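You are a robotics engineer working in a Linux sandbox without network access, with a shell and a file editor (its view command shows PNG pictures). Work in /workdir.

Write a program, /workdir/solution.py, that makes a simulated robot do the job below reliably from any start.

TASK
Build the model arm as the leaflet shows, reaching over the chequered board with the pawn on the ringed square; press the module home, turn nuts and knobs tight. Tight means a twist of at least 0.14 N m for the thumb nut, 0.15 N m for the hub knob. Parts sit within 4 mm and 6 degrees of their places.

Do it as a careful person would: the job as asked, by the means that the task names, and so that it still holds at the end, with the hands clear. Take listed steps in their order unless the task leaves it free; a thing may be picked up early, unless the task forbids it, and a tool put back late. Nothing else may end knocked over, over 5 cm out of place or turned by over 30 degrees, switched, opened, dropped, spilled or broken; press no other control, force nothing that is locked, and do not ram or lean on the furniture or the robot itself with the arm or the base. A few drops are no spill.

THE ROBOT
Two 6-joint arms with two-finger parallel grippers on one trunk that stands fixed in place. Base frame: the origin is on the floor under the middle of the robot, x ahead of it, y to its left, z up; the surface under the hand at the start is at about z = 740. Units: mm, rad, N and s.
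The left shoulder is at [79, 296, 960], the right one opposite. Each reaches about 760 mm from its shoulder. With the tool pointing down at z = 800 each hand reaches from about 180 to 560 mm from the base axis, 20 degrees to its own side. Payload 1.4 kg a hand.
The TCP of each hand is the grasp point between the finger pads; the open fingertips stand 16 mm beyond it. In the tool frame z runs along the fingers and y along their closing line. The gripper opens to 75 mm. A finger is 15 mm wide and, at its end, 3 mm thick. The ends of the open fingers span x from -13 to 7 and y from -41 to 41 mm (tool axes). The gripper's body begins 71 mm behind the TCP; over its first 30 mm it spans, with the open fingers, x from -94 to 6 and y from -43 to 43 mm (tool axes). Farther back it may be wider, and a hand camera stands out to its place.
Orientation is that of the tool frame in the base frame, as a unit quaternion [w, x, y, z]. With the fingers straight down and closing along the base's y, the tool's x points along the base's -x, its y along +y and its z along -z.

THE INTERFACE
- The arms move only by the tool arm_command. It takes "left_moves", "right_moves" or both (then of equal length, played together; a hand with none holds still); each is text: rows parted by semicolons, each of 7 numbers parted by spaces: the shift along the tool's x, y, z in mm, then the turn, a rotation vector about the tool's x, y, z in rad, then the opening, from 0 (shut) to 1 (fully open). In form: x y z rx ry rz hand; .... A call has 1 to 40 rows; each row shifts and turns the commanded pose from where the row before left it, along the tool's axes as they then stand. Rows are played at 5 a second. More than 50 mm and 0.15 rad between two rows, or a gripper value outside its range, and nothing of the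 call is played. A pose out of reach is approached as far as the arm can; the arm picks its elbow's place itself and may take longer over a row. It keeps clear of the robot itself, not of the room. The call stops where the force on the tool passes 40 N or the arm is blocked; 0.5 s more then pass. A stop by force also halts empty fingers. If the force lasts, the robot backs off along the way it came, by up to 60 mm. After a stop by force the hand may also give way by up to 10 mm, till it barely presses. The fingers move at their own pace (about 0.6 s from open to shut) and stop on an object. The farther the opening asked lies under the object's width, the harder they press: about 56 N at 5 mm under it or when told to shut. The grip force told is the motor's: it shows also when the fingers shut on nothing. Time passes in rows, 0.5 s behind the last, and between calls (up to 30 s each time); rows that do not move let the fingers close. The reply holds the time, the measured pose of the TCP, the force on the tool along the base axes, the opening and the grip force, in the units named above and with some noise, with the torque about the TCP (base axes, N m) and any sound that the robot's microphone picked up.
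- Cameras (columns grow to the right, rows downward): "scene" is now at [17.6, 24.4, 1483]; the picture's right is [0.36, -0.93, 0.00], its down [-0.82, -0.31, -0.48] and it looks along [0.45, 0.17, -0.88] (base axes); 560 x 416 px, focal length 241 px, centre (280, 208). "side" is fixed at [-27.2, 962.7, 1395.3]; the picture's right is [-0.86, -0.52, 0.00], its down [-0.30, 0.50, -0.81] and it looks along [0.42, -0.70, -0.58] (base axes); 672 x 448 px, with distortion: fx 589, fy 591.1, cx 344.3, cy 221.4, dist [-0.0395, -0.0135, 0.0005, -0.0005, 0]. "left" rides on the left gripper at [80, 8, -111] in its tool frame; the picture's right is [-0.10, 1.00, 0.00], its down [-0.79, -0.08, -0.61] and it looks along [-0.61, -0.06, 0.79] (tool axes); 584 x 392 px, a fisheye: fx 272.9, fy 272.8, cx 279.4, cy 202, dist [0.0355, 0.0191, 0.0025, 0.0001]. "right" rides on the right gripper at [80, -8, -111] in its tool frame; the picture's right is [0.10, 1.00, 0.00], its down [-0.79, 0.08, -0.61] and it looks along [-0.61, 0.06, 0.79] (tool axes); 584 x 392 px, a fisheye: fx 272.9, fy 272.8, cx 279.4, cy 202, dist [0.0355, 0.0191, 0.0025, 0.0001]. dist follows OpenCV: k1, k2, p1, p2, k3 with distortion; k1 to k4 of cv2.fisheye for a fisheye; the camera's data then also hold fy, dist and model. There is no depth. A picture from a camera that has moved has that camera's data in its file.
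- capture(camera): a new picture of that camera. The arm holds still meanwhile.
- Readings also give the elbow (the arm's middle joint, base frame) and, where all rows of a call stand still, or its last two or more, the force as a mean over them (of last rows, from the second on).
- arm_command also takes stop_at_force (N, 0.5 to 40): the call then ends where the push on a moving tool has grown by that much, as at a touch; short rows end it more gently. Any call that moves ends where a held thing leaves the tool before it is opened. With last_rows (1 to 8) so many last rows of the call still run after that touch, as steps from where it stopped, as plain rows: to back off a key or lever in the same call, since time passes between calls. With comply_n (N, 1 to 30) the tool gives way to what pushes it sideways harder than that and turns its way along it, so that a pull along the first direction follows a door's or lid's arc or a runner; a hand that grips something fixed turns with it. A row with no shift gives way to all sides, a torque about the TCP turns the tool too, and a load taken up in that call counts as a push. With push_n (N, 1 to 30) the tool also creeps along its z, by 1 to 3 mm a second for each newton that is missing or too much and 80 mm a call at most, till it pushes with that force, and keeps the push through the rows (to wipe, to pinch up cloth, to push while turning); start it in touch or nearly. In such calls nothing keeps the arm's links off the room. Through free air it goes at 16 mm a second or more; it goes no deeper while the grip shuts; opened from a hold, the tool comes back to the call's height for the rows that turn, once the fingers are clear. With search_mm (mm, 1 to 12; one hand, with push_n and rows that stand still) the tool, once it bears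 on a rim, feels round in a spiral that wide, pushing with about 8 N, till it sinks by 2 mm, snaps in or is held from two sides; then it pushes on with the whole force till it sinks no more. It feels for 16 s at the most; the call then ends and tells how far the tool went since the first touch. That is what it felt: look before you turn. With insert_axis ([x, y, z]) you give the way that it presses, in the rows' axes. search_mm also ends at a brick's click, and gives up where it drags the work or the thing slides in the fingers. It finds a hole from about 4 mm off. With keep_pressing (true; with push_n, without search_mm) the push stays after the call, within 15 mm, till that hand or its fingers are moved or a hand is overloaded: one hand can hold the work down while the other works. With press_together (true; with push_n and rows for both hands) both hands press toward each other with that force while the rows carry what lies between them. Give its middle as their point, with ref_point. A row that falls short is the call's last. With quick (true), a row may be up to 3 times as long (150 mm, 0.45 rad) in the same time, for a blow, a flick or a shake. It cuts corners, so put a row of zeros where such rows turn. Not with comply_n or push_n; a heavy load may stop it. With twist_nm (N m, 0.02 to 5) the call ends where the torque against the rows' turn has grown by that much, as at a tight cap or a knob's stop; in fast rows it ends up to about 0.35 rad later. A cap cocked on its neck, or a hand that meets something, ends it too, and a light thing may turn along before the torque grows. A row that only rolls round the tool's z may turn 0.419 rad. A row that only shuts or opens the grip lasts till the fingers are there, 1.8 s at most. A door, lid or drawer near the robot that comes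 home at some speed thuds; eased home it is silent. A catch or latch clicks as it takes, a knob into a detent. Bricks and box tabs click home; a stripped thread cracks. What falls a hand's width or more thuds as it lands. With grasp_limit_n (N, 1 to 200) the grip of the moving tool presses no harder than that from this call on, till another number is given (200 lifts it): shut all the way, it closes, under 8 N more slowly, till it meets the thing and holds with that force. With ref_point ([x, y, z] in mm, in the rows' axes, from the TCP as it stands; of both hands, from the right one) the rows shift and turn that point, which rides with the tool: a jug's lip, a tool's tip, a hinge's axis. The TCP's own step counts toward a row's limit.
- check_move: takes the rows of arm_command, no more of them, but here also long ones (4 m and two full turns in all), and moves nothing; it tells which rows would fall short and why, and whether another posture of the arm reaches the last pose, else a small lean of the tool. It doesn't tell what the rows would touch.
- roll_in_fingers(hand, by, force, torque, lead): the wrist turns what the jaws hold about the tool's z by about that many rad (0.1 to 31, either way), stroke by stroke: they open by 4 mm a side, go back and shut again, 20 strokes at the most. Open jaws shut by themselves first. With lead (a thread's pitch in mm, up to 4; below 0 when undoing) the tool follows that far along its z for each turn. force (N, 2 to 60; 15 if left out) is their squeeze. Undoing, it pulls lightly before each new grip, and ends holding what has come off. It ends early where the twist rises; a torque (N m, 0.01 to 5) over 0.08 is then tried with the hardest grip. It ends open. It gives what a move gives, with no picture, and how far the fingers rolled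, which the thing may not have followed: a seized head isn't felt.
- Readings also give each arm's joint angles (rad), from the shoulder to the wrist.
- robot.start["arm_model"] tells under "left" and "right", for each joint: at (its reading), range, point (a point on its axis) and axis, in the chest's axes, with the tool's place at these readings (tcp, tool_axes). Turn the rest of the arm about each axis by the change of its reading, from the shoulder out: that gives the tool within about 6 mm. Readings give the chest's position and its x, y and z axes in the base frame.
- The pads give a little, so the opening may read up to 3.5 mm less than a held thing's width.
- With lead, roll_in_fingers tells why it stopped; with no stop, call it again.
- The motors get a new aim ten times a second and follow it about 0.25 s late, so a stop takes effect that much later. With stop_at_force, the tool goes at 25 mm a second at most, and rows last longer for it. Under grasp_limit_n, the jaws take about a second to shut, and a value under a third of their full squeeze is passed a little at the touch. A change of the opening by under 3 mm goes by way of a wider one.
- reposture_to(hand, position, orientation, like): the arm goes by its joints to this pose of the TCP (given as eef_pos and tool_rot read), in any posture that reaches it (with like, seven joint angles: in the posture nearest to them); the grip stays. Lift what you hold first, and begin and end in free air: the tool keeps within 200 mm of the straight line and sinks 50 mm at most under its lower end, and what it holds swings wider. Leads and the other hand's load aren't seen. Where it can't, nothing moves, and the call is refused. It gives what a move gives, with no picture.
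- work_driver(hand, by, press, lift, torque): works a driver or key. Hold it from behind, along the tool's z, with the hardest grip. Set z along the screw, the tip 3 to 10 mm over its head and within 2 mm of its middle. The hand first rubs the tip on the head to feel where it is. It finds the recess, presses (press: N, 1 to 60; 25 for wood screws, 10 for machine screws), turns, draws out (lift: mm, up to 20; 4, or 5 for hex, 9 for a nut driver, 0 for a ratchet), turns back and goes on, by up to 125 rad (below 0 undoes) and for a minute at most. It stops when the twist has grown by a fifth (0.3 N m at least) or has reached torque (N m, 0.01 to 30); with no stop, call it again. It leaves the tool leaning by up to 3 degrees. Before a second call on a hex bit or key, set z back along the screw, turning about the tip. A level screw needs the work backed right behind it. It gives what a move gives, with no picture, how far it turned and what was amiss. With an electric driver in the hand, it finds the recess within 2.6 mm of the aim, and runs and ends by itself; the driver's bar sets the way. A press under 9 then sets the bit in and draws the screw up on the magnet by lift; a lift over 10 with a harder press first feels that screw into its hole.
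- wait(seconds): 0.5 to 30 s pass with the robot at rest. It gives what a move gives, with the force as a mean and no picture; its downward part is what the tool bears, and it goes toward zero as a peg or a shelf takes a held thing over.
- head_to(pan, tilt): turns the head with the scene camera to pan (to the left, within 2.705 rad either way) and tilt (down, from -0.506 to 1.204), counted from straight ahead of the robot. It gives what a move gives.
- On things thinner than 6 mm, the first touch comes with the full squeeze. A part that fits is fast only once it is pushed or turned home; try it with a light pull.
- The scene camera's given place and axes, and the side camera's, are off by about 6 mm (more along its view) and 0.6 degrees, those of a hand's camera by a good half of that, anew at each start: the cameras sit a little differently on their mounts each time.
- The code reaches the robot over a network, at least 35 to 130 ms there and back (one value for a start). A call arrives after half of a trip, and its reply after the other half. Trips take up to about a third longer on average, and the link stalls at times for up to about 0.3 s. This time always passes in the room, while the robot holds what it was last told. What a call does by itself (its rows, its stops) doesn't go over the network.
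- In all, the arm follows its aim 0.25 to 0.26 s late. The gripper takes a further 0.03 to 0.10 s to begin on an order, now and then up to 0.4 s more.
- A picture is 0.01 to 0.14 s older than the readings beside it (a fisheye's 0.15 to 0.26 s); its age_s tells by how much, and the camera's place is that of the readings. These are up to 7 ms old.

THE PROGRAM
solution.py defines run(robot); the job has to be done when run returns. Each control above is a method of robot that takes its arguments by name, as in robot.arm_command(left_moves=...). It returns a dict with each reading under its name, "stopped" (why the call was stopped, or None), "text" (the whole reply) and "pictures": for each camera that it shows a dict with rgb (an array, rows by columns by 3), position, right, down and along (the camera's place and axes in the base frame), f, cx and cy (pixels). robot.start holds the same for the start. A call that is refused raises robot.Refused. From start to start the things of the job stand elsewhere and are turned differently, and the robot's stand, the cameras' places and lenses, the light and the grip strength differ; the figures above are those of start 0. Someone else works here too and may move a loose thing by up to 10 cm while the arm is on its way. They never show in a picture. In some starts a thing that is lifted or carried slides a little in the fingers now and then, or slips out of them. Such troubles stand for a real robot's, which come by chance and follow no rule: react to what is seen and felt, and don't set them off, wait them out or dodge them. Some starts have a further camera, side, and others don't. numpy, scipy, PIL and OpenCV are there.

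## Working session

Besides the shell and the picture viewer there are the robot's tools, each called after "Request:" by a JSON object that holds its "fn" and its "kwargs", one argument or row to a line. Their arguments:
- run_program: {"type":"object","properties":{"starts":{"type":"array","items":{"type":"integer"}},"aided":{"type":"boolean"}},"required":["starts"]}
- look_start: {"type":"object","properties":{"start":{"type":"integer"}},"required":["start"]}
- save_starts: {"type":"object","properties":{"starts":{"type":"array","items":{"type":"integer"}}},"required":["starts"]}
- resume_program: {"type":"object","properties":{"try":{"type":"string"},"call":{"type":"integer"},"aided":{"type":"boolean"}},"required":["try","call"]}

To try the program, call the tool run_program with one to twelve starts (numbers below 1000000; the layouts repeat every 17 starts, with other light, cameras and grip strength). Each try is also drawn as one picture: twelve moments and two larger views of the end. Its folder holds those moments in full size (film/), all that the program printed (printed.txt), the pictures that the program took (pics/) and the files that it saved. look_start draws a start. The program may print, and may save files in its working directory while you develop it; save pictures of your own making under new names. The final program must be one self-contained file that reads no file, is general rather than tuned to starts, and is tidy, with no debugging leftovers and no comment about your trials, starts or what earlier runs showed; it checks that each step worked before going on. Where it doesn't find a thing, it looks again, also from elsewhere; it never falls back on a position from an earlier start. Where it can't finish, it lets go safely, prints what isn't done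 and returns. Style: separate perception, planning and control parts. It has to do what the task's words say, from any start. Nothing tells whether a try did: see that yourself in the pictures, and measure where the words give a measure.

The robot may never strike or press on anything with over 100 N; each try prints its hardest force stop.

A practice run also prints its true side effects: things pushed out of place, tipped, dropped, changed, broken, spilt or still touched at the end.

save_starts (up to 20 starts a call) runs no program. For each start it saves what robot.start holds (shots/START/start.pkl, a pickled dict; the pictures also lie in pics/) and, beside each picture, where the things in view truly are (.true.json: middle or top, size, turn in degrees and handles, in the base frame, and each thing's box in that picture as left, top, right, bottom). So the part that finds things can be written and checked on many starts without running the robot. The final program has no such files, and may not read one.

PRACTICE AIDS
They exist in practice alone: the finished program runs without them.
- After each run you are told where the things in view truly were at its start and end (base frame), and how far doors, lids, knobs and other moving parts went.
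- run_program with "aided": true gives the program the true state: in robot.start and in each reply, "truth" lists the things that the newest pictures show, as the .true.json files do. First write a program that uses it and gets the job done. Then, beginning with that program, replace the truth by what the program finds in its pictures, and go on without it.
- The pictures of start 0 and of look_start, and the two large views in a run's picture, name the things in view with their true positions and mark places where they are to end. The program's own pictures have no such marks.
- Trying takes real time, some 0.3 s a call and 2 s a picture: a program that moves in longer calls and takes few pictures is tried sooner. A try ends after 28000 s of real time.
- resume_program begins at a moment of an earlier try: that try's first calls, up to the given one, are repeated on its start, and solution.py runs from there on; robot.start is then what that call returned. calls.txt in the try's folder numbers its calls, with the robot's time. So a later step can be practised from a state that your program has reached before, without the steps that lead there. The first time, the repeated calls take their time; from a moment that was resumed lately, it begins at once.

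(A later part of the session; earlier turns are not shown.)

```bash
s=s.replace('''    """Sends rows to the robot and keeps the belief abreast of its readings."""''','''    """Sends rows to the robot and keeps the belief abreast of its readings.

    An arm's trim is the step by which its command has lately led its reading in free air.
    """''')
a=s.index("    def _take("); b=s.index("    def play(")
s=s[:a]+'''    def lift_force(self, side):
        return self.reply[f"{side}_force"][2]

    def _take(self, reply):
        self.reply = reply
        for side in SIDES:
            force = self.lift_force(side) - np.clip(self.lift_force(side), -2, 1.5)
            self.belief.arm_moved(side, self.reading(side), self.joints(side), UP * force)

'''+s[b:]
s=s.replace('''        for goals in zip(*paths.values()):
            count = max(map(rows_between, last, goals))''','''        turn = ROW_TURN * (3 if options.get("quick") else 1)
        for goals in zip(*paths.values()):
            count = max(rows_between(a, b, ROW_SHIFT, turn) for a, b in zip(last, goals))''')
a=s.index("        end = self.belief.reading_for(side, goal)")
s=s[:a]+'''        end = stepped(self.belief.reading_for(side, goal), self.trims[side] / 2)
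        rest = step_between(poses[-1], end)
        self.play({side: [stepped(pose, rest * (i + 1) / len(poses)) for i, pose in enumerate(poses)]
                   + [end]})
        self.retrim(side, 0.8)

    def retrim(self, side, gain):
        lead = step_between(self.reading(side), self.commands[side])
        self.trims[side] += gain * (lead.clip(-LARGEST_TRIM, LARGEST_TRIM) - self.trims[side])

    def command_for(self, side, tool):
        """The command that takes the tool to a true pose."""
        return stepped(self.belief.reading_for(side, tool), self.trims[side])

    def glide(self, side, command, pace, rest=0):
        """Goes straight to a command at `pace` mm a row, then rests for some rows."""
        count = rows_between(self.commands[side], command, pace, 0.1)
        shares = eased(count) if count > 2 else (0.5, 1)
        self.play({side: straight(self.commands[side], command, shares) + [command] * rest})

    def move(self, side, tool, pace=15.0, rest=0, free=True):
        """Takes the tool straight to a true pose; `free` tells that nothing will be in its way."""
        self.glide(side, self.command_for(side, tool), pace, rest)
        if free:
            self.retrim(side, 0.7)

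    def set_opening(self, side, opening, **options):
        self.openings[side] = opening
        self.play({side: [self.commands[side]]}, **options)

    def relax(self, side):
        """Brings the command back to where the tool is, so that it barely presses."""
        self.glide(side, stepped(self.reading(side), self.trims[side] / 2), 12)

    def sag(self, side, point):
        """The step of the command that makes a tool at rest press down by 1 N more at a point."""
        jacobian = self.kinematics[side].jacobian_and_load(self.joints(side))[0]
        wrench = np.r_[-UP, np.cross(point - self.belief.tool(side)[:3, 3], -UP)] / 1000
        return jacobian @ (jacobian.T @ wrench / JOINT_STIFFNESS)
'''
s=s.replace("# N m per rad\n","# N m per rad\nLARGEST_TRIM = np.r_[8, 8, 14, np.full(3, 3 * DEG)]\n")
open('src/h_arms.py','w').write(s)
EOF
cat > src/i_hands.py <<'EOF'
# =============================================================================
# Control: looking and moving about
# =============================================================================

# Poses of a hand as bearing (degrees, outward), radius, height and lean (degrees).
PARKED = (35, 290, 935, -8)
INNER_LOOKOUTS = ((-38, 420, 930, 8), (-35, 520, 930, 22), (-45, 290, 930, -8), (-5, 290, 930, -8))
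OUTER_LOOKOUTS = ((-5, 420, 930, 8), (-10, 520, 930, 22), (25, 520, 930, 22), (30, 420, 930, 8), PARKED)
NUDGE = on_table(3, 1.5)
SHAKE = spread([1.5, 1.5, 1], [2, 2, 3])


class Scout:
    """Moves the hands through free air, one at a time, and finds things with their cameras."""

    def __init__(self, robot):
        self.robot = robot
        self.arms = Arms(robot)
        self.belief = self.arms.belief
        self.world = World(self.belief)
        self.side = None
        self.held = None

    def planner(self, *without):
        return Planner({side: self.belief.reach(side) for side in SIDES}, self.world.all_but(*without))

    def load(self):
        """The held part's shape in the tool frame."""
        return self.world.shapes[self.held].at(self.belief.poses[self.held]) if self.held else Shape()

    def travel(self, side, goal, opening=None):
        """Takes a hand, with what it holds, to a pose; the other hand makes way first."""
        if self.side not in (None, side):
            self.park()
        self.side = side
        hull = hand_hull(round(max(self.arms.width(side), opening or 0))) + self.load()
        corners = self.planner(self.held).path(side, self.belief.tool(side), goal, hull)
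        if corners is None:
            raise Setback("there is no free way")
        if opening is not None:
            self.arms.openings[side] = opening
        self.arms.follow(side, corners, goal)

    def park(self):
        if self.side:
            self.travel(self.side, self.belief.reach(self.side).pose_at(*PARKED))
            self.side = None

    def rise(self, height, **options):
        """Lifts the working hand straight up, leaning it if that is beyond its reach."""
        tool = self.belief.tool(self.side)
        goal = raised(tool, height)
        if self.belief.reach(self.side).margin(goal) < 0:
            goal = lifted(self.belief.reach(self.side), tool, goal[2, 3], np.inf)
        self.arms.trims[self.side][2] += 3
        self.arms.move(self.side, goal, **options)

    def capture(self, camera):
        return self.robot.capture(camera=camera)["pictures"][camera]

    def look(self, upsets):
        """Takes a picture with the working hand, and fits the baseboard and other things to it.

        `upsets` gives for each thing the covariance of a step that it may have made.
        """
        view, fits = View(self.capture(self.side)), {}
        for thing, upset in {BOARD: NUDGE, **upsets}.items():
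            self.world.aim(view, self.side, self.arms.width(self.side))
            fits[thing] = self.world.observe(view, self.side, thing, upset)
        return fits

    def snapshot(self, side, upset=None):
        """A picture with all that it takes to aim it later; the baseboard in it is put to use now."""
        shot = View(self.capture(side)), side, self.arms.width(side), self.belief.postures[side]
        self.world.observe(self.world.aim(*shot), side, BOARD, upset)
        return shot

    def lookout(self, side, place):
        return Reach(self.arms.kinematics[side], np.zeros(6), np.eye(4), np.eye(4)).pose_at(*place)

    def survey(self):
        """Finds the baseboard and the parts, and learns the arms' errors on the way."""
        arms, world = self.arms, self.world
        for side in SIDES:
            world.mount_camera(side, self.robot.start["pictures"][side], arms.width(side))
        arms.sweep({side: self.lookout(side, PARKED) for side in SIDES})
        self.robot.head_to(pan=0.1, tilt=0.95)
        scene = View(self.capture("scene"))
        board = find_baseboard(scene)
        leaflet = find_leaflet(scene, board)
        world.add(BOARD, BASEBOARD.shape, board, on_table(8, 1.0))
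        rounds = [((side,), place) for side in SIDES for place in INNER_LOOKOUTS]
        shots = []
        for sides, place in rounds + [(SIDES, place) for place in OUTER_LOOKOUTS]:
            arms.sweep({side: self.lookout(side, place) for side in sides})
            shots += [self.snapshot(side) for side in sides]
        views = [world.aim(*shot) for shot in shots]
        world.scenery = LEAFLET_SHAPE.at(self.belief.pose(BOARD) @ inverse(board) @ leaflet)
        table_map = TableMap(views, world.all_but())
        world.table = table_map.table
        missing = world.find(views, STEPS)
        world.scenery += table_map.clutter(world.all_but())
        log('missing', [step.name for step in missing])  #DEV

    def overlook(self, side, point, aside=0.0, back=40.0):
        """Takes a hand high above and somewhat short of a point, if it can get there."""
        reach, obstacles = self.belief.reach(side), self.planner().obstacles
        offset = point - reach.base
        radius = np.clip(norm(offset[:2]) - back, 270, 540)
        bearing = (np.arctan2(offset[1], offset[0]) + aside / radius) / DEG * np.sign(reach.base[1])
        tool = reach.pose_at(bearing, radius, 0, np.interp(radius, (290, 420, 540), (-8, 8, 24)))
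        for height in (890, 930, 970, 1010):
            pose = lifted(reach, tool, height, np.inf)
            if reach.margin(pose) > LEAST_MARGIN and obstacles.gap(hand_hull(FULL_OPENING), pose, 25) >= 25:
                self.travel(side, pose, FULL_OPENING)
                return True
        return False

    def seek(self, step, point):
        """Looks for a lost part, first round a point and then all over the table."""
        near = [(side, point, *offsets) for side in sorted(SIDES, key=lambda side: norm(
            point - self.arms.kinematics[side].base))[:1] for offsets in ((70, 20), (0, 120), (-70, 20))]
        everywhere = [(side, self.lookout(side, place)[:3, 3], 0, 0)
                      for side in SIDES for place in INNER_LOOKOUTS + OUTER_LOOKOUTS]
        shots = []
        for lookouts in (near, everywhere):
            shots += [self.snapshot(side, NUDGE) for side, *place in lookouts if self.overlook(side, *place)]
            if shots and not self.world.find([self.world.aim(*shot) for shot in shots], [step]):
                log('found', step.name, self.belief.pose(step.name)[:3, 3])  #DEV
                return
        raise Setback("the part is nowhere to be seen")
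EOF
python - <<'EOF'
s=open('/workdir/src/e_world.py').read()
s=s.replace('''    def riders(self''','''    def find(self, views, steps):
        """Enters the parts of these steps that the views show; returns the other steps."""
        steps = list(steps)
        for thorough in (False, True):
            if steps:
                wanted = [LOADED_STAND if step.kind is MODEL_GRIPPER and STAND not in self.shapes
                          else step.kind for step in steps]
                found = find_parts(TableMap(views, self.all_but()), self.table, wanted, thorough)
                for kind, pose in sorted(found, key=lambda entry: -entry[1][1, 3]):
                    self._enter(steps.pop(wanted.index(kind)), kind, pose)
                    wanted.remove(kind)
        return steps

    def _enter(self, step, kind, pose):
        doubt = on_table(4, 3 + 100 / kind.shape.radius * (kind.turns != ROUND))
        if kind is LOADED_STAND:
            self.add(STAND, STAND_SHAPE, pose, doubt)
            self.add(step.name, step.kind.shape, raised(pose, STAND_FLOOR), spread(0.5, [1, 1, 3]), STAND)
        else:
            self.add(step.name, kind.shape, pose, doubt)

    def riders(self''')
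open('/workdir/src/e_world.py','w').write(s)
s=open('/workdir/src/d_x_finding.py').read()
s=s.replace("def find_parts(table_map, wanted, thorough):","def find_parts(table_map, table, wanted, thorough):").replace('''cv2.erode(table_map.table,
                                                                                round_kernel(15))''','cv2.erode(table, round_kernel(15))')
open('/workdir/src/d_x_finding.py','w').write(s)
EOF
rm src/i_builder.py
cat > src/j_builder.py <<'EOF'
# =============================================================================
# Control: handling the parts
# =============================================================================

FULL_GRIP = 200
SEATED, ALMOST_SEATED = 1.2, 3.0
WIDEST_CIRCLE = 8.6


class Fitter(Scout):
    """Picks parts up, feels them into their seats and turns them tight."""

    def landmarks(self, step):
        return dict.fromkeys(step.landmarks, SHAKE)

    # ----- picking up

    def berth(self, step):
        pose = self.belief.pose(step.name)
        if STAND in self.world.shapes and norm(pose[:2, 3] - self.belief.pose(STAND)[:2, 3]) < 8:
            return Berth(pose, STAND_DEPTH)
        aside, height = self.world.misfit(step)[:2]
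        return Berth(pose, max(step.entry - height, 0) * (aside < 12))

    def pick(self, step, transfer):
        arms, belief, thing, side, grip = self.arms, self.belief, step.name, transfer.side, transfer.grip
        source = self.berth(step)
        rise = headroom(step.kind, grip, Berth(source.pose))
        self.travel(side, raised(source.pose @ transfer.approach, rise), transfer.pick_opening)
        self.confirm(step, source)
        goal = belief.pose(thing) @ transfer.approach
        if norm(goal[:2, 3] - belief.tool(side)[:2, 3]) > 3:
            arms.move(side, raised(goal, rise - 4))
        self.descend(goal, grounded=grip.tip < 3)
        arms.set_opening(side, 0, grasp_limit_n=FULL_GRIP)
        log('  shut', arms.width(side), grip.width, sv(step_between(goal, belief.tool(side))))  #DEV
        if not max(grip.width - 5, 1) < arms.width(side) < grip.width + 3:
            raise Setback("the fingers have missed the part")
        self.attach(step, transfer)
        self.rise(source.depth + HOVER + 4, pace=10)

    def confirm(self, step, source):
        """Looks whether a part is still at its berth, and learns its pose there."""
        in_stand = source.depth == STAND_DEPTH
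        upsets = {STAND: on_table(8, 10)} if in_stand else {}
        fit = self.look({**upsets, step.name: on_table(8, 10)})[step.name]
        if not fit.good:
            self.world.lose(step.name, *upsets)
            raise Setback("the part is not where it was")
        change = step_between(source.pose, self.belief.pose(step.name))
        if norm(change[:3]) > 7 or norm(change[3:]) > 8 * DEG and step.kind.turns != ROUND:
            raise Setback("the part has moved")

    def descend(self, goal, grounded):
        """Lowers the open hand to a pose; `grounded` fingertips go on till they touch."""
        arms, side = self.arms, self.side
        for height in (8, 3.5, 0, 0):
            arms.move(side, raised(goal, height - 2.5 * (grounded and not height)), pace=10)
            offset = step_between(goal, self.belief.tool(side))
            log('  descend', sv(offset), arms.lift_force(side))  #DEV
            if offset[2] < (0.3 if grounded else 1.5):
                return
        if offset[2] > 2.5:
            raise Setback("the fingers have landed on something")

    def attach(self, step, transfer):
        """Notes that a part now rides in a hand, squared and centred by the jaws."""
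        belief, thing, side, grip = self.belief, step.name, transfer.side, transfer.grip
        tool = belief.tool(side)
        pose = belief.pose(thing) @ transfer.approach @ inverse(transfer.grasp)
        middle = transform(pose, (grip.x, grip.y, grip.tip + 3))
        across = pose[:3, :3] @ transfer.grasp[:3, 1]
        flat = grip.across != "any" and step.kind.turns != ROUND
        twist = np.cross(across, tool[:3, 1])
        pose = turned(pose, twist if flat else twist * (1, 1, 0), middle)
        pose = shifted(pose, -tool[:3, 1] * ((middle - tool[:3, 3]) @ tool[:3, 1]))
        belief.put(thing, pose, spread(0.01, 0.01), side, side)
        axes = np.c_[np.cross(tool[:3, 1], UP), tool[:3, 1], UP]
        rough = 3 if grip.swing or grip.roll else 1
        belief.loosen([thing], rough ** 2 * spread([1.0, 0.4, 0.7], [0.7, 1.0, 0.7 if flat else 2], axes), middle)
        self.held = thing

    # ----- putting in place

    def carry(self, pose, **options):
        """Takes the held part straight to a pose."""
        self.arms.move(self.side, self.tool_for(pose), **options)

    def tool_for(self, pose):
        return pose @ inverse(self.belief.poses[self.held])

    def offset_from(self, seat):
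        return step_between(seat, self.belief.pose(self.held))

    def look_at_load(self, landmarks):
        tool = self.belief.tool(self.side)
        lever = step_carrier(self.belief.pose(self.held)[:3, 3] - transform(tool, (0, 0, 10)))
        slip = lever @ spread([3, 0.4, 3], [2, 8, 3], tool) @ lever.T
        fit = self.look({**landmarks, self.held: slip})[self.held]
        if not fit.good and fit.samples > 40:
            raise Setback("the part is not seen in the fingers")

    def set_down(self, step, pose, opening):
        """Puts the held part on the table."""
        self.travel(self.side, self.tool_for(raised(pose, HOVER + 4)))
        self.carry(raised(pose, 4))
        self.carry(raised(pose, -4), pace=4, free=False)
        log('  set down', sv(self.offset_from(pose)))  #DEV
        pose = self.belief.pose(step.name)
        self.release(step, opening, level_pose(*pose[:2, 3], TABLE_Z, yaw_of(pose)), on_table(2, 3), None)

    def release(self, step, opening, pose, doubt, base, depth=0.0):
        """Lets go of the held part, which then has this pose, and lifts the hand clear of it."""
        tips = transform(self.belief.tool(self.side), (0, 0, FINGERTIP))[2] - 5
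        self.arms.relax(self.side)
        self.belief.put(step.name, pose, doubt, base)
        self.held = None
        self.arms.set_opening(self.side, opening)
        self.rise(pose[2, 3] + max(step.kind.shape.height, depth) + HOVER - tips, rest=1)

    def insert(self, step, transfer):
        """Brings the held part over its seat and feels it in."""
        belief, world, side = self.belief, self.world, self.side
        pitch = 2 * np.pi / step.kind.turns
        turn = level_pose(yaw=pitch * round(yaw_of(inverse(world.seat(step)) @ transfer.target.pose) / pitch))
        for _ in range(3):
            self.travel(side, self.vantage(step, world.seat(step) @ turn))
            self.look_at_load(self.landmarks(step))
            check(self, step.name)  #DEV
            seat = world.seat(step) @ turn
            self.line_up(seat @ level_pose(z=step.entry))
            if self.feel_in(step, seat @ level_pose(z=step.thread), step.entry - step.thread):
                break
            self.arms.relax(side)
            self.rise(step.entry + HOVER - self.offset_from(seat)[2], pace=8)
            belief.loosen([self.held], spread(0.3, 0.7))
            world.jostle(step.base)
        else:
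            raise Setback("the part does not go in")
        if step.press:
            self.press(step, seat)
        self.release(step, transfer.release_opening, world.seat(step),
                     spread([0.7, 0.7, 0.5 + step.thread], [1, 1, 2.5]), step.base, step.entry)
        world.jostle(step.name)

    def vantage(self, step, seat):
        """A tool pose that has the held part over its seat and the seat's rim or pins in view."""
        side = self.side
        marks = self.world.all_but(step.name).edges[:, :3]
        local = transform(inverse(seat), marks)
        marks = marks[(np.abs(local[:, 2] - step.entry) < 3) & (norm(local[:, :2]) < step.kind.shape.radius + 3)]
        width = round(self.arms.width(side))
        return self.planner(step.name).vantage(
            side, self.tool_for(raised(seat, step.entry + HOVER)), hand_hull(width) + self.load(),
            hand_shape(width) + self.load(), self.belief.poses[CAMERAS[side]], marks)

    def line_up(self, mouth):
        """Lowers the held part, correcting as it goes, till it is about to touch."""
        for height in (7, 4, 2, 1.5, 1):
            self.carry(mouth @ level_pose(z=height))
            offset = self.offset_from(mouth)
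            log('  line', sv(offset))  #DEV
            check(self, self.held, False)  #DEV
            if offset[2] < 4 and norm(offset[:2]) < 0.8 or offset[2] < 0.8:
                break

    def feel_in(self, step, seat, entry):
        """Lowers the held part, and rubs it round in widening circles where it sticks."""
        height, radius = self.offset_from(seat)[2], 0.0
        for _ in range(36):
            way = min(7 if height > entry - 1 else 12, height + 3.5)
            if radius:
                self.circle(step.kind, seat @ level_pose(z=height - 1), radius,
                            1.0 if height > entry - 2.5 else 2.0)
            else:
                self.carry(seat @ level_pose(z=height - way), pace=4, free=False)
            sunk, height = height - self.offset_from(seat)[2], self.offset_from(seat)[2]
            log('  feel r%.1f' % radius, sv(self.offset_from(seat)), self.arms.lift_force(self.side))  #DEV
            check(self, self.held, False)  #DEV
            sinking = sunk > (2 if radius else 0.6 * way)
            if height < SEATED or height < ALMOST_SEATED and not sinking and (radius > 2 or not entry):
                return True
            radius = 0.0 if sinking or not entry else max(radius + 1, 1.5)
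            if radius > WIDEST_CIRCLE:
                break
        return False

    def circle(self, kind, pose, radius, force):
        """Takes the command once round the held part's pose, pressing and turning to and fro."""
        side = self.side
        centre = stepped(self.arms.command_for(side, self.tool_for(pose)),
                         force * self.arms.sag(side, pose[:3, 3]))
        pivot = centre[:3, 3] + pose[:3, 3] - self.tool_for(pose)[:3, 3]
        twist = min(0.45 * radius / kind.shape.radius, 10 * DEG) * (kind.turns != ROUND)
        self.arms.play({side: [shifted(turned(centre, UP * twist * np.sin(1.37 * angle), pivot),
                                       radius * np.array([np.cos(angle), np.sin(angle), 0]))
                               for angle in 5.6 * radius + 0.8 * np.arange(7)]})

    def press(self, step, seat):
        """Presses the held part home."""
        arms, side = self.arms, self.side
        for force in (step.press / 2, step.press):
            arms.glide(side, stepped(arms.reading(side), force * arms.sag(side, seat[:3, 3])), 6)
            log('  press', force, sv(self.offset_from(seat)), arms.reply[side + '_force'])  #DEV

    def screw(self, step):
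        arms, belief = self.arms, self.belief
        grip = Grip(0, 0, "y", step.kind.grips[0].width, 5.5)
        side, first, angle = self.planner(step.name).stroke(grip, self.world.seat(step))
        if not angle:
            raise Setback("there is no room to turn it")
        lean = np.arccos(-first[2, 2])
        log(' stroke', side, angle / DEG, lean / DEG)  #DEV
        grasp, opening = inverse(self.world.seat(step)) @ first, grip.width + 2 * STROKE_GAP
        self.travel(side, raised(first, 26), opening)
        height, tight, limit = step.thread, 0, 12
        row = min(OPT.get('row', 0.3), 16 / (44 + 200 * np.sin(lean)))
        for stroke in range(int(2 * np.pi * 10 / angle)):
            if stroke % 4 == 0 or tight:
                if self.look({**self.landmarks(step), step.name: spread([0.5, 0.5, 3], 2)})[step.name].good:
                    height = np.clip(self.world.misfit(step)[1], 0, step.thread + 2)
                log('  misfit', self.world.misfit(step) / (1, 1, DEG, DEG))  #DEV
                seat = self.world.seat(step)
            tools = [seat @ level_pose(z=height, yaw=-share * angle) @ grasp
                     for share in (0, *eased(int(angle / row) + 1))]
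            if stroke == 0:
                arms.move(side, raised(tools[0], 15))
                self.descend(tools[0], False)
            arms.set_opening(side, 0, grasp_limit_n=limit)
            width = arms.width(side)
            try:
                arms.play({side: [arms.command_for(side, tool) for tool in tools[1:]]}, quick=True)
            except Setback:
                pass
            twist = arms.reply[side + '_torque'][2]
            log('  turned', stroke, limit, width, arms.width(side), arms.reply[side + '_grip_force'], sv(step_between(tools[-1], belief.tool(side))), arms.reply[side + '_force'], twist)  #DEV
            check(self, step.base)  #DEV
            height = max(height - THREAD_PITCH * angle / (2 * np.pi), 0)
            belief.loosen([step.name], spread([0.1, 0.1, 0.5], 0.1))
            self.world.jostle(step.base)
            arms.set_opening(side, opening)
            if twist > 0.16:
                tight += 1
                limit += OPT.get('more', 2)
                if tight == 4:
                    break
            arms.play({side: [arms.command_for(side, tool) for tool in tools[-2::-1]]}, quick=True)
            log('  back', sv(step_between(tools[0], belief.tool(side))), sv(arms.trims[side]))  #DEV
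            arms.retrim(side, 0.4)
        self.rise(26, rest=1)


# =============================================================================
# Control: the job
# =============================================================================

ATTEMPTS = 5
TOLERANCE = np.array([3.0, 2.5, 4.5 * DEG, 5.5 * DEG])


class Builder(Fitter):
    """Takes the leaflet's steps in their order, and takes each up again till it has worked."""

    def place(self, step):
        world, thing = self.world, step.name
        for _ in range(3):
            route = self.planner(thing).route(step.kind, self.berth(step), Berth(world.seat(step), step.entry),
                                              world.table)
            if not route:
                break
            log('==', thing, [(t.side, round(t.cost, 1), tuple(round(x, 2) if isinstance(x, float) else x for x in vars(t.grip).values()), round(np.arcsin(-t.grasp[2, 0]) / DEG)) for t in route])  #DEV
            self.pick(step, route[0])
            if len(route) == 1:
                return self.insert(step, route[0])
            self.set_down(step, route[0].target.pose, route[0].release_opening)
        raise Setback("no hand can take it to its place")

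    def is_in_place(self, step, height):
        """Looks whether a part sits at this height over its seat."""
        fit = self.look({**self.landmarks(step), step.name: spread([2, 2, 4], [4, 4, 5])})[step.name]
        misfit = self.world.misfit(step) - (0, height, 0, 0)
        log(' misfit', fit.good, misfit / (1, 1, DEG, DEG))  #DEV
        check(self, step.name)  #DEV
        return (np.abs(misfit) < TOLERANCE * OPT.get('tol', 1.6)).all()

    def recover(self, step):
        """Leaves the working hand empty and clear after a setback."""
        arms, side = self.arms, self.side
        if self.held and arms.width(side) < 1.5:
            self.world.lose(self.held)
            self.held = None
        if self.held:
            width = round(arms.width(side))
            spot = self.planner(self.held).resting_place(step.kind, side, inverse(self.belief.poses[self.held]),
                                                         width, self.world.table)
            if spot is None:
                raise Setback("there is no room to put it down")
            self.set_down(step, spot.pose, min(width + 12, FULL_OPENING))
        elif side:
            if not arms.openings[side]:
                arms.set_opening(side, min(arms.width(side) + 12, FULL_OPENING))
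            self.rise(25)

    def mount(self, step):
        world, thing = self.world, step.name
        placed, trouble = False, None
        for _ in range(ATTEMPTS):
            try:
                if trouble:
                    self.recover(step)
                if thing not in world.shapes:
                    self.seek(step, world.last_seen.get(thing, self.belief.pose(BOARD)[:3, 3]))
                if not placed:
                    self.place(step)
                    placed = self.is_in_place(step, step.thread)
                    if not placed:
                        raise Setback("it does not sit right")
                if step.thread:
                    self.screw(step)
                    self.is_in_place(step, 0)
                world.mounted.append(thing)
                return
            except Setback as setback:
                trouble = setback
                log('SETBACK', thing, setback)  #DEV
        raise trouble
EOF
python - <<'EOF'
s=open('/workdir/src/e_world.py').read()
s=s.replace("        self.shapes = {}\n","        self.shapes, self.last_seen = {}, {}\n")
s=s.replace('''    def all_but(''','''    def lose(self, *things):
        for thing in things:
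            self.last_seen[thing] = transform(self.belief.pose(thing), self.shapes.pop(thing).middle)

    def all_but(''')
s=s.replace('''        while thing != BOARD:
            self.belief.loosen(self.riders(thing), spread([0.35, 0.35, 0.1], [0.25, 0.25, 0.8]))
            thing = BASES[thing]
        self.belief.loosen(self.mounted, on_table(0.15, 0.05))''','''        bearer = thing
        while bearer:
            play = on_table(0.15, 0.05) if bearer == BOARD else spread([0.3, 0.3, 0.1], [0.25, 0.25, 0.7])
            self.belief.loosen([*self.riders(bearer), thing], play)
            bearer = BASES.get(bearer)''')
s=s.replace("sv(step_between(pose, far.pose)) if upset is not None else '')","sv(step_between(pose, far.pose)) if far.support > fit.support + 0.03 else '')")
open('/workdir/src/e_world.py','w').write(s)
EOF
cat >> dev.py <<'EOF'

OPT={}
TRUE_NAME={BOARD:'chequered baseboard','pawn':'model pawn','battery':'battery pack','shoulder horn':'servo horn','elbow horn':'servo horn','first counterweight':'counterweight','second counterweight':'counterweight'}
def truth_of(b,thing):
    T=[t for t in b.robot.truth if t['name']==TRUE_NAME.get(thing,thing)]
    m=transform(b.belief.pose(thing),b.world.shapes[thing].middle)
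    return min(T,key=lambda t:norm(m-t['centre'])) if T else None
def check(b,thing,show=True):
    """Logs belief minus truth, both relative to the baseboard."""
    if 'f' not in _LOG or not getattr(b.robot,'truth',None) or thing not in b.world.shapes: return
    t,tb=truth_of(b,thing),truth_of(b,BOARD)
    if not t or not tb: return
    if thing==BOARD: return log('   truth board',tb['centre'],tb['yaw'],tb['tilt'])
    B=b.belief.pose(BOARD); TB=level_pose(*tb['centre'][:2],740,tb['yaw']*DEG)
    P=TB@inverse(B)@b.belief.pose(thing); m=transform(P,b.world.shapes[thing].middle); k=[s for s in STEPS if s.name==thing][0].kind
    e=np.r_[m-t['centre'],wrap(yaw_of(P)/DEG-t['yaw'],360/k.turns)*(k.turns!=ROUND)]
    ray=unit(transform(b.belief.pose(thing),b.world.shapes[thing].middle)-b.belief.pose(CAMERAS[b.side])[:3,3])
    pickle.dump((b.robot.n,thing,b.held==thing,e,ray,t,tb),_LOG['h']); _LOG['h'].flush()
    if show: log('   truth',thing,'err',e,'in board',transform(inverse(TB),t['centre']),'yaw',wrap(t['yaw']-tb['yaw'],360),'tilt',t['tilt'],'board',tb['centre'][:2],tb['yaw'])
def save_state(b,i):
    r=b.robot; b.robot=b.arms.robot=None
    pickle.dump((i,b.__dict__),open('state_%d.pkl'%r.n,'wb')); b.robot=b.arms.robot=r; log('STATE',r.n,i)
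def load_state(f,R):
    i,d=pickle.load(open(f,'rb')); b=Builder.__new__(Builder); b.__dict__.update(d); b.robot=b.arms.robot=R
    SH={s.name:s.kind.shape for s in STEPS}|{BOARD:BASEBOARD.shape,STAND:STAND_SHAPE}
    b.world.shapes={k:SH[k] for k in b.world.shapes}; return i,b
EOF
sed -i "s/g=open('fits.pkl','wb'))/g=open('fits.pkl','wb'),h=open('errs.pkl','wb'))/" dev.py
sed -i "s/            if 't' in r: s.last=r/            if 't' in r: s.last=r\n            s.truth=r.get('truth')/" rec.py
sed -i "s/^def log(\*a):/def log(*a):\n    a=[str(x).replace('np.float64','') if isinstance(x,list) else x for x in a]/" dev.py
python - <<'EOF'
s=open('/workdir/fake.py').read()
s=s.replace("b.enter([(getattr(dev,k),P) for k,P in F],STEPS)","dev.find_parts=lambda *a:[(getattr(dev,k),P) for k,P in F]; dev.TableMap=lambda *a:0; w.find([],STEPS)")
s=s.replace("norm(x[3:6])<=.15 ","norm(x[3:6])<=.15*(1+2*('quick' in kw)) ").replace("b.press=lambda *a:0","dev.log=lambda *a:print(*a) if a[0] in('SETBACK',' stroke') else 0")
open('/workdir/fake.py','w').write(s)
EOF
time python fake.py 6 0
```

```text
SETBACK first thumb nut it does not sit right
SETBACK first thumb nut it does not sit right
SETBACK first thumb nut it does not sit right
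SETBACK first thumb nut it does not sit right
SETBACK first thumb nut it does not sit right
6 first thumb nut it does not sit right
6 t 253.80000000000013 33 172 cpu 4.082848072052002
SETBACK first thumb nut it does not sit right
SETBACK first thumb nut it does not sit right
SETBACK first thumb nut it does not sit right
SETBACK first thumb nut it does not sit right
SETBACK first thumb nut it does not sit right
0 first thumb nut it does not sit right
0 t 246.40000000000012 33 171 cpu 3.3282454013824463
real	0m8.253s
user	0m7.940s
sys	0m0.158s
```

```bash
cd /workdir; ls; wc -l src/*.py *.py | tail -60
```

```text
__pycache__
calib.py
dev.py
exp.py
fake.py
lib0.py
mont.py
pics
rec.py
runs
shots
show.py
solution.py
src
start0
t1.py
t10.py
t11.py
t12.py
t13.py
t14.py
t15.py
t16.py
t17.py
t18.py
t19.py
t2.py
t20.py
t21.py
t22.py
t23.py
t24.py
t25.py
t26.py
t27.py
t28.py
t29.py
t3.py
t30.py
t31.py
t32.py
t33.py
t34.py
t35.py
t4.py
t5.py
t6.py
t7.py
t8.py
t9.py
up.py
v
   125 src/a_geometry.py
   232 src/b_shapes.py
    32 src/c_hand.py
   177 src/c_kit.py
   209 src/d_vision.py
   191 src/d_x_finding.py
   166 src/e_belief.py
   134 src/e_world.py
   108 src/f_kinematics.py
   261 src/g_planning.py
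   149 src/h_arms.py
   131 src/i_hands.py
   326 src/j_builder.py
    30 calib.py
    67 dev.py
    13 exp.py
    33 fake.py
    98 lib0.py
    13 mont.py
    18 rec.py
    17 show.py
    24 solution.py
    13 t1.py
     7 t10.py
    14 t11.py
    26 t12.py
    15 t13.py
     5 t14.py
    34 t15.py
    35 t16.py
    25 t17.py
    15 t18.py
    17 t19.py
    23 t2.py
    34 t20.py
     8 t21.py
    11 t22.py
     9 t23.py
    10 t24.py
    14 t25.py
    22 t26.py
    16 t27.py
    19 t28.py
    23 t29.py
    42 t3.py
    11 t30.py
    41 t31.py
    42 t32.py
    33 t33.py
    22 t34.py
    17 t35.py
    22 t4.py
    20 t5.py
    26 t6.py
    42 t7.py
     8 t8.py
    18 t9.py
     6 up.py
  3299 total
```

```bash
cd /workdir; cat src/j_builder.py
```

```text
# =============================================================================
# Control: handling the parts
# =============================================================================

FULL_GRIP = 200
SEATED, ALMOST_SEATED = 1.2, 3.0
WIDEST_CIRCLE = 8.6


class Fitter(Scout):
    """Picks parts up, feels them into their seats and turns them tight."""

    def landmarks(self, step):
        return dict.fromkeys(step.landmarks, SHAKE)

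    # ----- picking up

    def berth(self, step):
        pose = self.belief.pose(step.name)
        if STAND in self.world.shapes and norm(pose[:2, 3] - self.belief.pose(STAND)[:2, 3]) < 8:
            return Berth(pose, STAND_DEPTH)
        aside, height = self.world.misfit(step)[:2]
        return Berth(pose, max(step.entry - height, 0) * (aside < 12))

    def pick(self, step, transfer):
        arms, belief, thing, side, grip = self.arms, self.belief, step.name, transfer.side, transfer.grip
        source = self.berth(step)
        rise = headroom(step.kind, grip, Berth(source.pose))
        self.travel(side, raised(source.pose @ transfer.approach, rise), transfer.pick_opening)
        self.confirm(step, source)
        goal = belief.pose(thing) @ transfer.approach
        if norm(goal[:2, 3] - belief.tool(side)[:2, 3]) > 3:
            arms.move(side, raised(goal, rise - 4))
        self.descend(goal, grounded=grip.tip < 3)
        arms.set_opening(side, 0, grasp_limit_n=FULL_GRIP)
        log('  shut', arms.width(side), grip.width, sv(step_between(goal, belief.tool(side))))  #DEV
        if not max(grip.width - 5, 1) < arms.width(side) < grip.width + 3:
            raise Setback("the fingers have missed the part")
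        self.attach(step, transfer)
        self.rise(source.depth + HOVER + 4, pace=10)

    def confirm(self, step, source):
        """Looks whether a part is still at its berth, and learns its pose there."""
        in_stand = source.depth == STAND_DEPTH
        upsets = {STAND: on_table(8, 10)} if in_stand else {}
        fit = self.look({**upsets, step.name: on_table(8, 10)})[step.name]
        if not fit.good:
            self.world.lose(step.name, *upsets)
            raise Setback("the part is not where it was")
        change = step_between(source.pose, self.belief.pose(step.name))
        if norm(change[:3]) > 7 or norm(change[3:]) > 8 * DEG and step.kind.turns != ROUND:
            raise Setback("the part has moved")

    def descend(self, goal, grounded):
        """Lowers the open hand to a pose; `grounded` fingertips go on till they touch."""
        arms, side = self.arms, self.side
        for height in (8, 3.5, 0, 0):
            arms.move(side, raised(goal, height - 2.5 * (grounded and not height)), pace=10)
            offset = step_between(goal, self.belief.tool(side))
            log('  descend', sv(offset), arms.lift_force(side))  #DEV
            if offset[2] < (0.3 if grounded else 1.5):
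                return
        if offset[2] > 2.5:
            raise Setback("the fingers have landed on something")

    def attach(self, step, transfer):
        """Notes that a part now rides in a hand, squared and centred by the jaws."""
        belief, thing, side, grip = self.belief, step.name, transfer.side, transfer.grip
        tool = belief.tool(side)
        pose = belief.pose(thing) @ transfer.approach @ inverse(transfer.grasp)
        middle = transform(pose, (grip.x, grip.y, grip.tip + 3))
        across = pose[:3, :3] @ transfer.grasp[:3, 1]
        flat = grip.across != "any" and step.kind.turns != ROUND
        twist = np.cross(across, tool[:3, 1])
        pose = turned(pose, twist if flat else twist * (1, 1, 0), middle)
        pose = shifted(pose, -tool[:3, 1] * ((middle - tool[:3, 3]) @ tool[:3, 1]))
        belief.put(thing, pose, spread(0.01, 0.01), side, side)
        axes = np.c_[np.cross(tool[:3, 1], UP), tool[:3, 1], UP]
        rough = 3 if grip.swing or grip.roll else 1
        belief.loosen([thing], rough ** 2 * spread([1.0, 0.4, 0.7], [0.7, 1.0, 0.7 if flat else 2], axes), middle)
        self.held = thing

    # ----- putting in place

    def carry(self, pose, **options):
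        """Takes the held part straight to a pose."""
        self.arms.move(self.side, self.tool_for(pose), **options)

    def tool_for(self, pose):
        return pose @ inverse(self.belief.poses[self.held])

    def offset_from(self, seat):
        return step_between(seat, self.belief.pose(self.held))

    def look_at_load(self, landmarks):
        tool = self.belief.tool(self.side)
        lever = step_carrier(self.belief.pose(self.held)[:3, 3] - transform(tool, (0, 0, 10)))
        slip = lever @ spread([3, 0.4, 3], [2, 8, 3], tool) @ lever.T
        fit = self.look({**landmarks, self.held: slip})[self.held]
        if not fit.good and fit.samples > 40:
            raise Setback("the part is not seen in the fingers")

    def set_down(self, step, pose, opening):
        """Puts the held part on the table."""
        self.travel(self.side, self.tool_for(raised(pose, HOVER + 4)))
        self.carry(raised(pose, 4))
        self.carry(raised(pose, -4), pace=4, free=False)
        log('  set down', sv(self.offset_from(pose)))  #DEV
        pose = self.belief.pose(step.name)
        self.release(step, opening, level_pose(*pose[:2, 3], TABLE_Z, yaw_of(pose)), on_table(2, 3), None)

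    def release(self, step, opening, pose, doubt, base, depth=0.0):
        """Lets go of the held part, which then has this pose, and lifts the hand clear of it."""
        tips = transform(self.belief.tool(self.side), (0, 0, FINGERTIP))[2] - 5
        self.arms.relax(self.side)
        self.belief.put(step.name, pose, doubt, base)
        self.held = None
        self.arms.set_opening(self.side, opening)
        self.rise(pose[2, 3] + max(step.kind.shape.height, depth) + HOVER - tips, rest=1)

    def insert(self, step, transfer):
        """Brings the held part over its seat and feels it in."""
        belief, world, side = self.belief, self.world, self.side
        pitch = 2 * np.pi / step.kind.turns
        turn = level_pose(yaw=pitch * round(yaw_of(inverse(world.seat(step)) @ transfer.target.pose) / pitch))
        for _ in range(3):
            self.travel(side, self.vantage(step, world.seat(step) @ turn))
            self.look_at_load(self.landmarks(step))
            check(self, step.name)  #DEV
            seat = world.seat(step) @ turn
            self.line_up(seat @ level_pose(z=step.entry))
            if self.feel_in(step, seat @ level_pose(z=step.thread), step.entry - step.thread):
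                break
            self.arms.relax(side)
            self.rise(step.entry + HOVER - self.offset_from(seat)[2], pace=8)
            belief.loosen([self.held], spread(0.3, 0.7))
            world.jostle(step.base)
        else:
            raise Setback("the part does not go in")
        if step.press:
            self.press(step, seat)
        self.release(step, transfer.release_opening, world.seat(step),
                     spread([0.7, 0.7, 0.5 + step.thread], [1, 1, 2.5]), step.base, step.entry)
        world.jostle(step.name)

    def vantage(self, step, seat):
        """A tool pose that has the held part over its seat and the seat's rim or pins in view."""
        side = self.side
        marks = self.world.all_but(step.name).edges[:, :3]
        local = transform(inverse(seat), marks)
        marks = marks[(np.abs(local[:, 2] - step.entry) < 3) & (norm(local[:, :2]) < step.kind.shape.radius + 3)]
        width = round(self.arms.width(side))
        return self.planner(step.name).vantage(
            side, self.tool_for(raised(seat, step.entry + HOVER)), hand_hull(width) + self.load(),
            hand_shape(width) + self.load(), self.belief.poses[CAMERAS[side]], marks)

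    def line_up(self, mouth):
        """Lowers the held part, correcting as it goes, till it is about to touch."""
        for height in (7, 4, 2, 1.5, 1):
            self.carry(mouth @ level_pose(z=height))
            offset = self.offset_from(mouth)
            log('  line', sv(offset))  #DEV
            check(self, self.held, False)  #DEV
            if offset[2] < 4 and norm(offset[:2]) < 0.8 or offset[2] < 0.8:
                break

    def feel_in(self, step, seat, entry):
        """Lowers the held part, and rubs it round in widening circles where it sticks."""
        height, radius = self.offset_from(seat)[2], 0.0
        for _ in range(36):
            way = min(7 if height > entry - 1 else 12, height + 3.5)
            if radius:
                self.circle(step.kind, seat @ level_pose(z=height - 1), radius,
                            1.0 if height > entry - 2.5 else 2.0)
            else:
                self.carry(seat @ level_pose(z=height - way), pace=4, free=False)
            sunk, height = height - self.offset_from(seat)[2], self.offset_from(seat)[2]
            log('  feel r%.1f' % radius, sv(self.offset_from(seat)), self.arms.lift_force(self.side))  #DEV
            check(self, self.held, False)  #DEV
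            sinking = sunk > (2 if radius else 0.6 * way)
            if height < SEATED or height < ALMOST_SEATED and not sinking and (radius > 2 or not entry):
                return True
            radius = 0.0 if sinking or not entry else max(radius + 1, 1.5)
            if radius > WIDEST_CIRCLE:
                break
        return False

    def circle(self, kind, pose, radius, force):
        """Takes the command once round the held part's pose, pressing and turning to and fro."""
        side = self.side
        centre = stepped(self.arms.command_for(side, self.tool_for(pose)),
                         force * self.arms.sag(side, pose[:3, 3]))
        pivot = centre[:3, 3] + pose[:3, 3] - self.tool_for(pose)[:3, 3]
        twist = min(0.45 * radius / kind.shape.radius, 10 * DEG) * (kind.turns != ROUND)
        self.arms.play({side: [shifted(turned(centre, UP * twist * np.sin(1.37 * angle), pivot),
                                       radius * np.array([np.cos(angle), np.sin(angle), 0]))
                               for angle in 5.6 * radius + 0.8 * np.arange(7)]})

    def press(self, step, seat):
        """Presses the held part home."""
        arms, side = self.arms, self.side
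        for force in (step.press / 2, step.press):
            arms.glide(side, stepped(arms.reading(side), force * arms.sag(side, seat[:3, 3])), 6)
            log('  press', force, sv(self.offset_from(seat)), arms.reply[side + '_force'])  #DEV

    def screw(self, step):
        arms, belief = self.arms, self.belief
        grip = Grip(0, 0, "y", step.kind.grips[0].width, 5.5)
        side, first, angle = self.planner(step.name).stroke(grip, self.world.seat(step))
        if not angle:
            raise Setback("there is no room to turn it")
        lean = np.arccos(-first[2, 2])
        log(' stroke', side, angle / DEG, lean / DEG)  #DEV
        grasp, opening = inverse(self.world.seat(step)) @ first, grip.width + 2 * STROKE_GAP
        self.travel(side, raised(first, 26), opening)
        height, tight, limit = step.thread, 0, 12
        row = min(OPT.get('row', 0.3), 16 / (44 + 200 * np.sin(lean)))
        for stroke in range(int(2 * np.pi * 10 / angle)):
            if stroke % 4 == 0 or tight:
                if self.look({**self.landmarks(step), step.name: spread([0.5, 0.5, 3], 2)})[step.name].good:
                    height = np.clip(self.world.misfit(step)[1], 0, step.thread + 2)
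                log('  misfit', self.world.misfit(step) / (1, 1, DEG, DEG))  #DEV
                seat = self.world.seat(step)
            tools = [seat @ level_pose(z=height, yaw=-share * angle) @ grasp
                     for share in (0, *eased(int(angle / row) + 1))]
            if stroke == 0:
                arms.move(side, raised(tools[0], 15))
                self.descend(tools[0], False)
            arms.set_opening(side, 0, grasp_limit_n=limit)
            width = arms.width(side)
            try:
                arms.play({side: [arms.command_for(side, tool) for tool in tools[1:]]}, quick=True)
            except Setback:
                pass
            twist = arms.reply[side + '_torque'][2]
            log('  turned', stroke, limit, width, arms.width(side), arms.reply[side + '_grip_force'], sv(step_between(tools[-1], belief.tool(side))), arms.reply[side + '_force'], twist)  #DEV
            check(self, step.base)  #DEV
            height = max(height - THREAD_PITCH * angle / (2 * np.pi), 0)
            belief.loosen([step.name], spread([0.1, 0.1, 0.5], 0.1))
            self.world.jostle(step.base)
            arms.set_opening(side, opening)
            if twist > 0.16:
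                tight += 1
                limit += OPT.get('more', 2)
                if tight == 4:
                    break
            arms.play({side: [arms.command_for(side, tool) for tool in tools[-2::-1]]}, quick=True)
            log('  back', sv(step_between(tools[0], belief.tool(side))), sv(arms.trims[side]))  #DEV
            arms.retrim(side, 0.4)
        self.rise(26, rest=1)


# =============================================================================
# Control: the job
# =============================================================================

ATTEMPTS = 5
TOLERANCE = np.array([3.0, 2.5, 4.5 * DEG, 5.5 * DEG])


class Builder(Fitter):
    """Takes the leaflet's steps in their order, and takes each up again till it has worked."""

    def place(self, step):
        world, thing = self.world, step.name
        for _ in range(3):
            route = self.planner(thing).route(step.kind, self.berth(step), Berth(world.seat(step), step.entry),
                                              world.table)
            if not route:
                break
            log('==', thing, [(t.side, round(t.cost, 1), tuple(round(x, 2) if isinstance(x, float) else x for x in vars(t.grip).values()), round(np.arcsin(-t.grasp[2, 0]) / DEG)) for t in route])  #DEV
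            self.pick(step, route[0])
            if len(route) == 1:
                return self.insert(step, route[0])
            self.set_down(step, route[0].target.pose, route[0].release_opening)
        raise Setback("no hand can take it to its place")

    def is_in_place(self, step, height):
        """Looks whether a part sits at this height over its seat."""
        fit = self.look({**self.landmarks(step), step.name: spread([2, 2, 4], [4, 4, 5])})[step.name]
        misfit = self.world.misfit(step) - (0, height, 0, 0)
        log(' misfit', fit.good, misfit / (1, 1, DEG, DEG))  #DEV
        check(self, step.name)  #DEV
        return (np.abs(misfit) < TOLERANCE * OPT.get('tol', 1.6)).all()

    def recover(self, step):
        """Leaves the working hand empty and clear after a setback."""
        arms, side = self.arms, self.side
        if self.held and arms.width(side) < 1.5:
            self.world.lose(self.held)
            self.held = None
        if self.held:
            width = round(arms.width(side))
            spot = self.planner(self.held).resting_place(step.kind, side, inverse(self.belief.poses[self.held]),
                                                         width, self.world.table)
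            if spot is None:
                raise Setback("there is no room to put it down")
            self.set_down(step, spot.pose, min(width + 12, FULL_OPENING))
        elif side:
            if not arms.openings[side]:
                arms.set_opening(side, min(arms.width(side) + 12, FULL_OPENING))
            self.rise(25)

    def mount(self, step):
        world, thing = self.world, step.name
        placed, trouble = False, None
        for _ in range(ATTEMPTS):
            try:
                if trouble:
                    self.recover(step)
                if thing not in world.shapes:
                    self.seek(step, world.last_seen.get(thing, self.belief.pose(BOARD)[:3, 3]))
                if not placed:
                    self.place(step)
                    placed = self.is_in_place(step, step.thread)
                    if not placed:
                        raise Setback("it does not sit right")
                if step.thread:
                    self.screw(step)
                    self.is_in_place(step, 0)
                world.mounted.append(thing)
                return
            except Setback as setback:
                trouble = setback
                log('SETBACK', thing, setback)  #DEV
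        raise trouble
```

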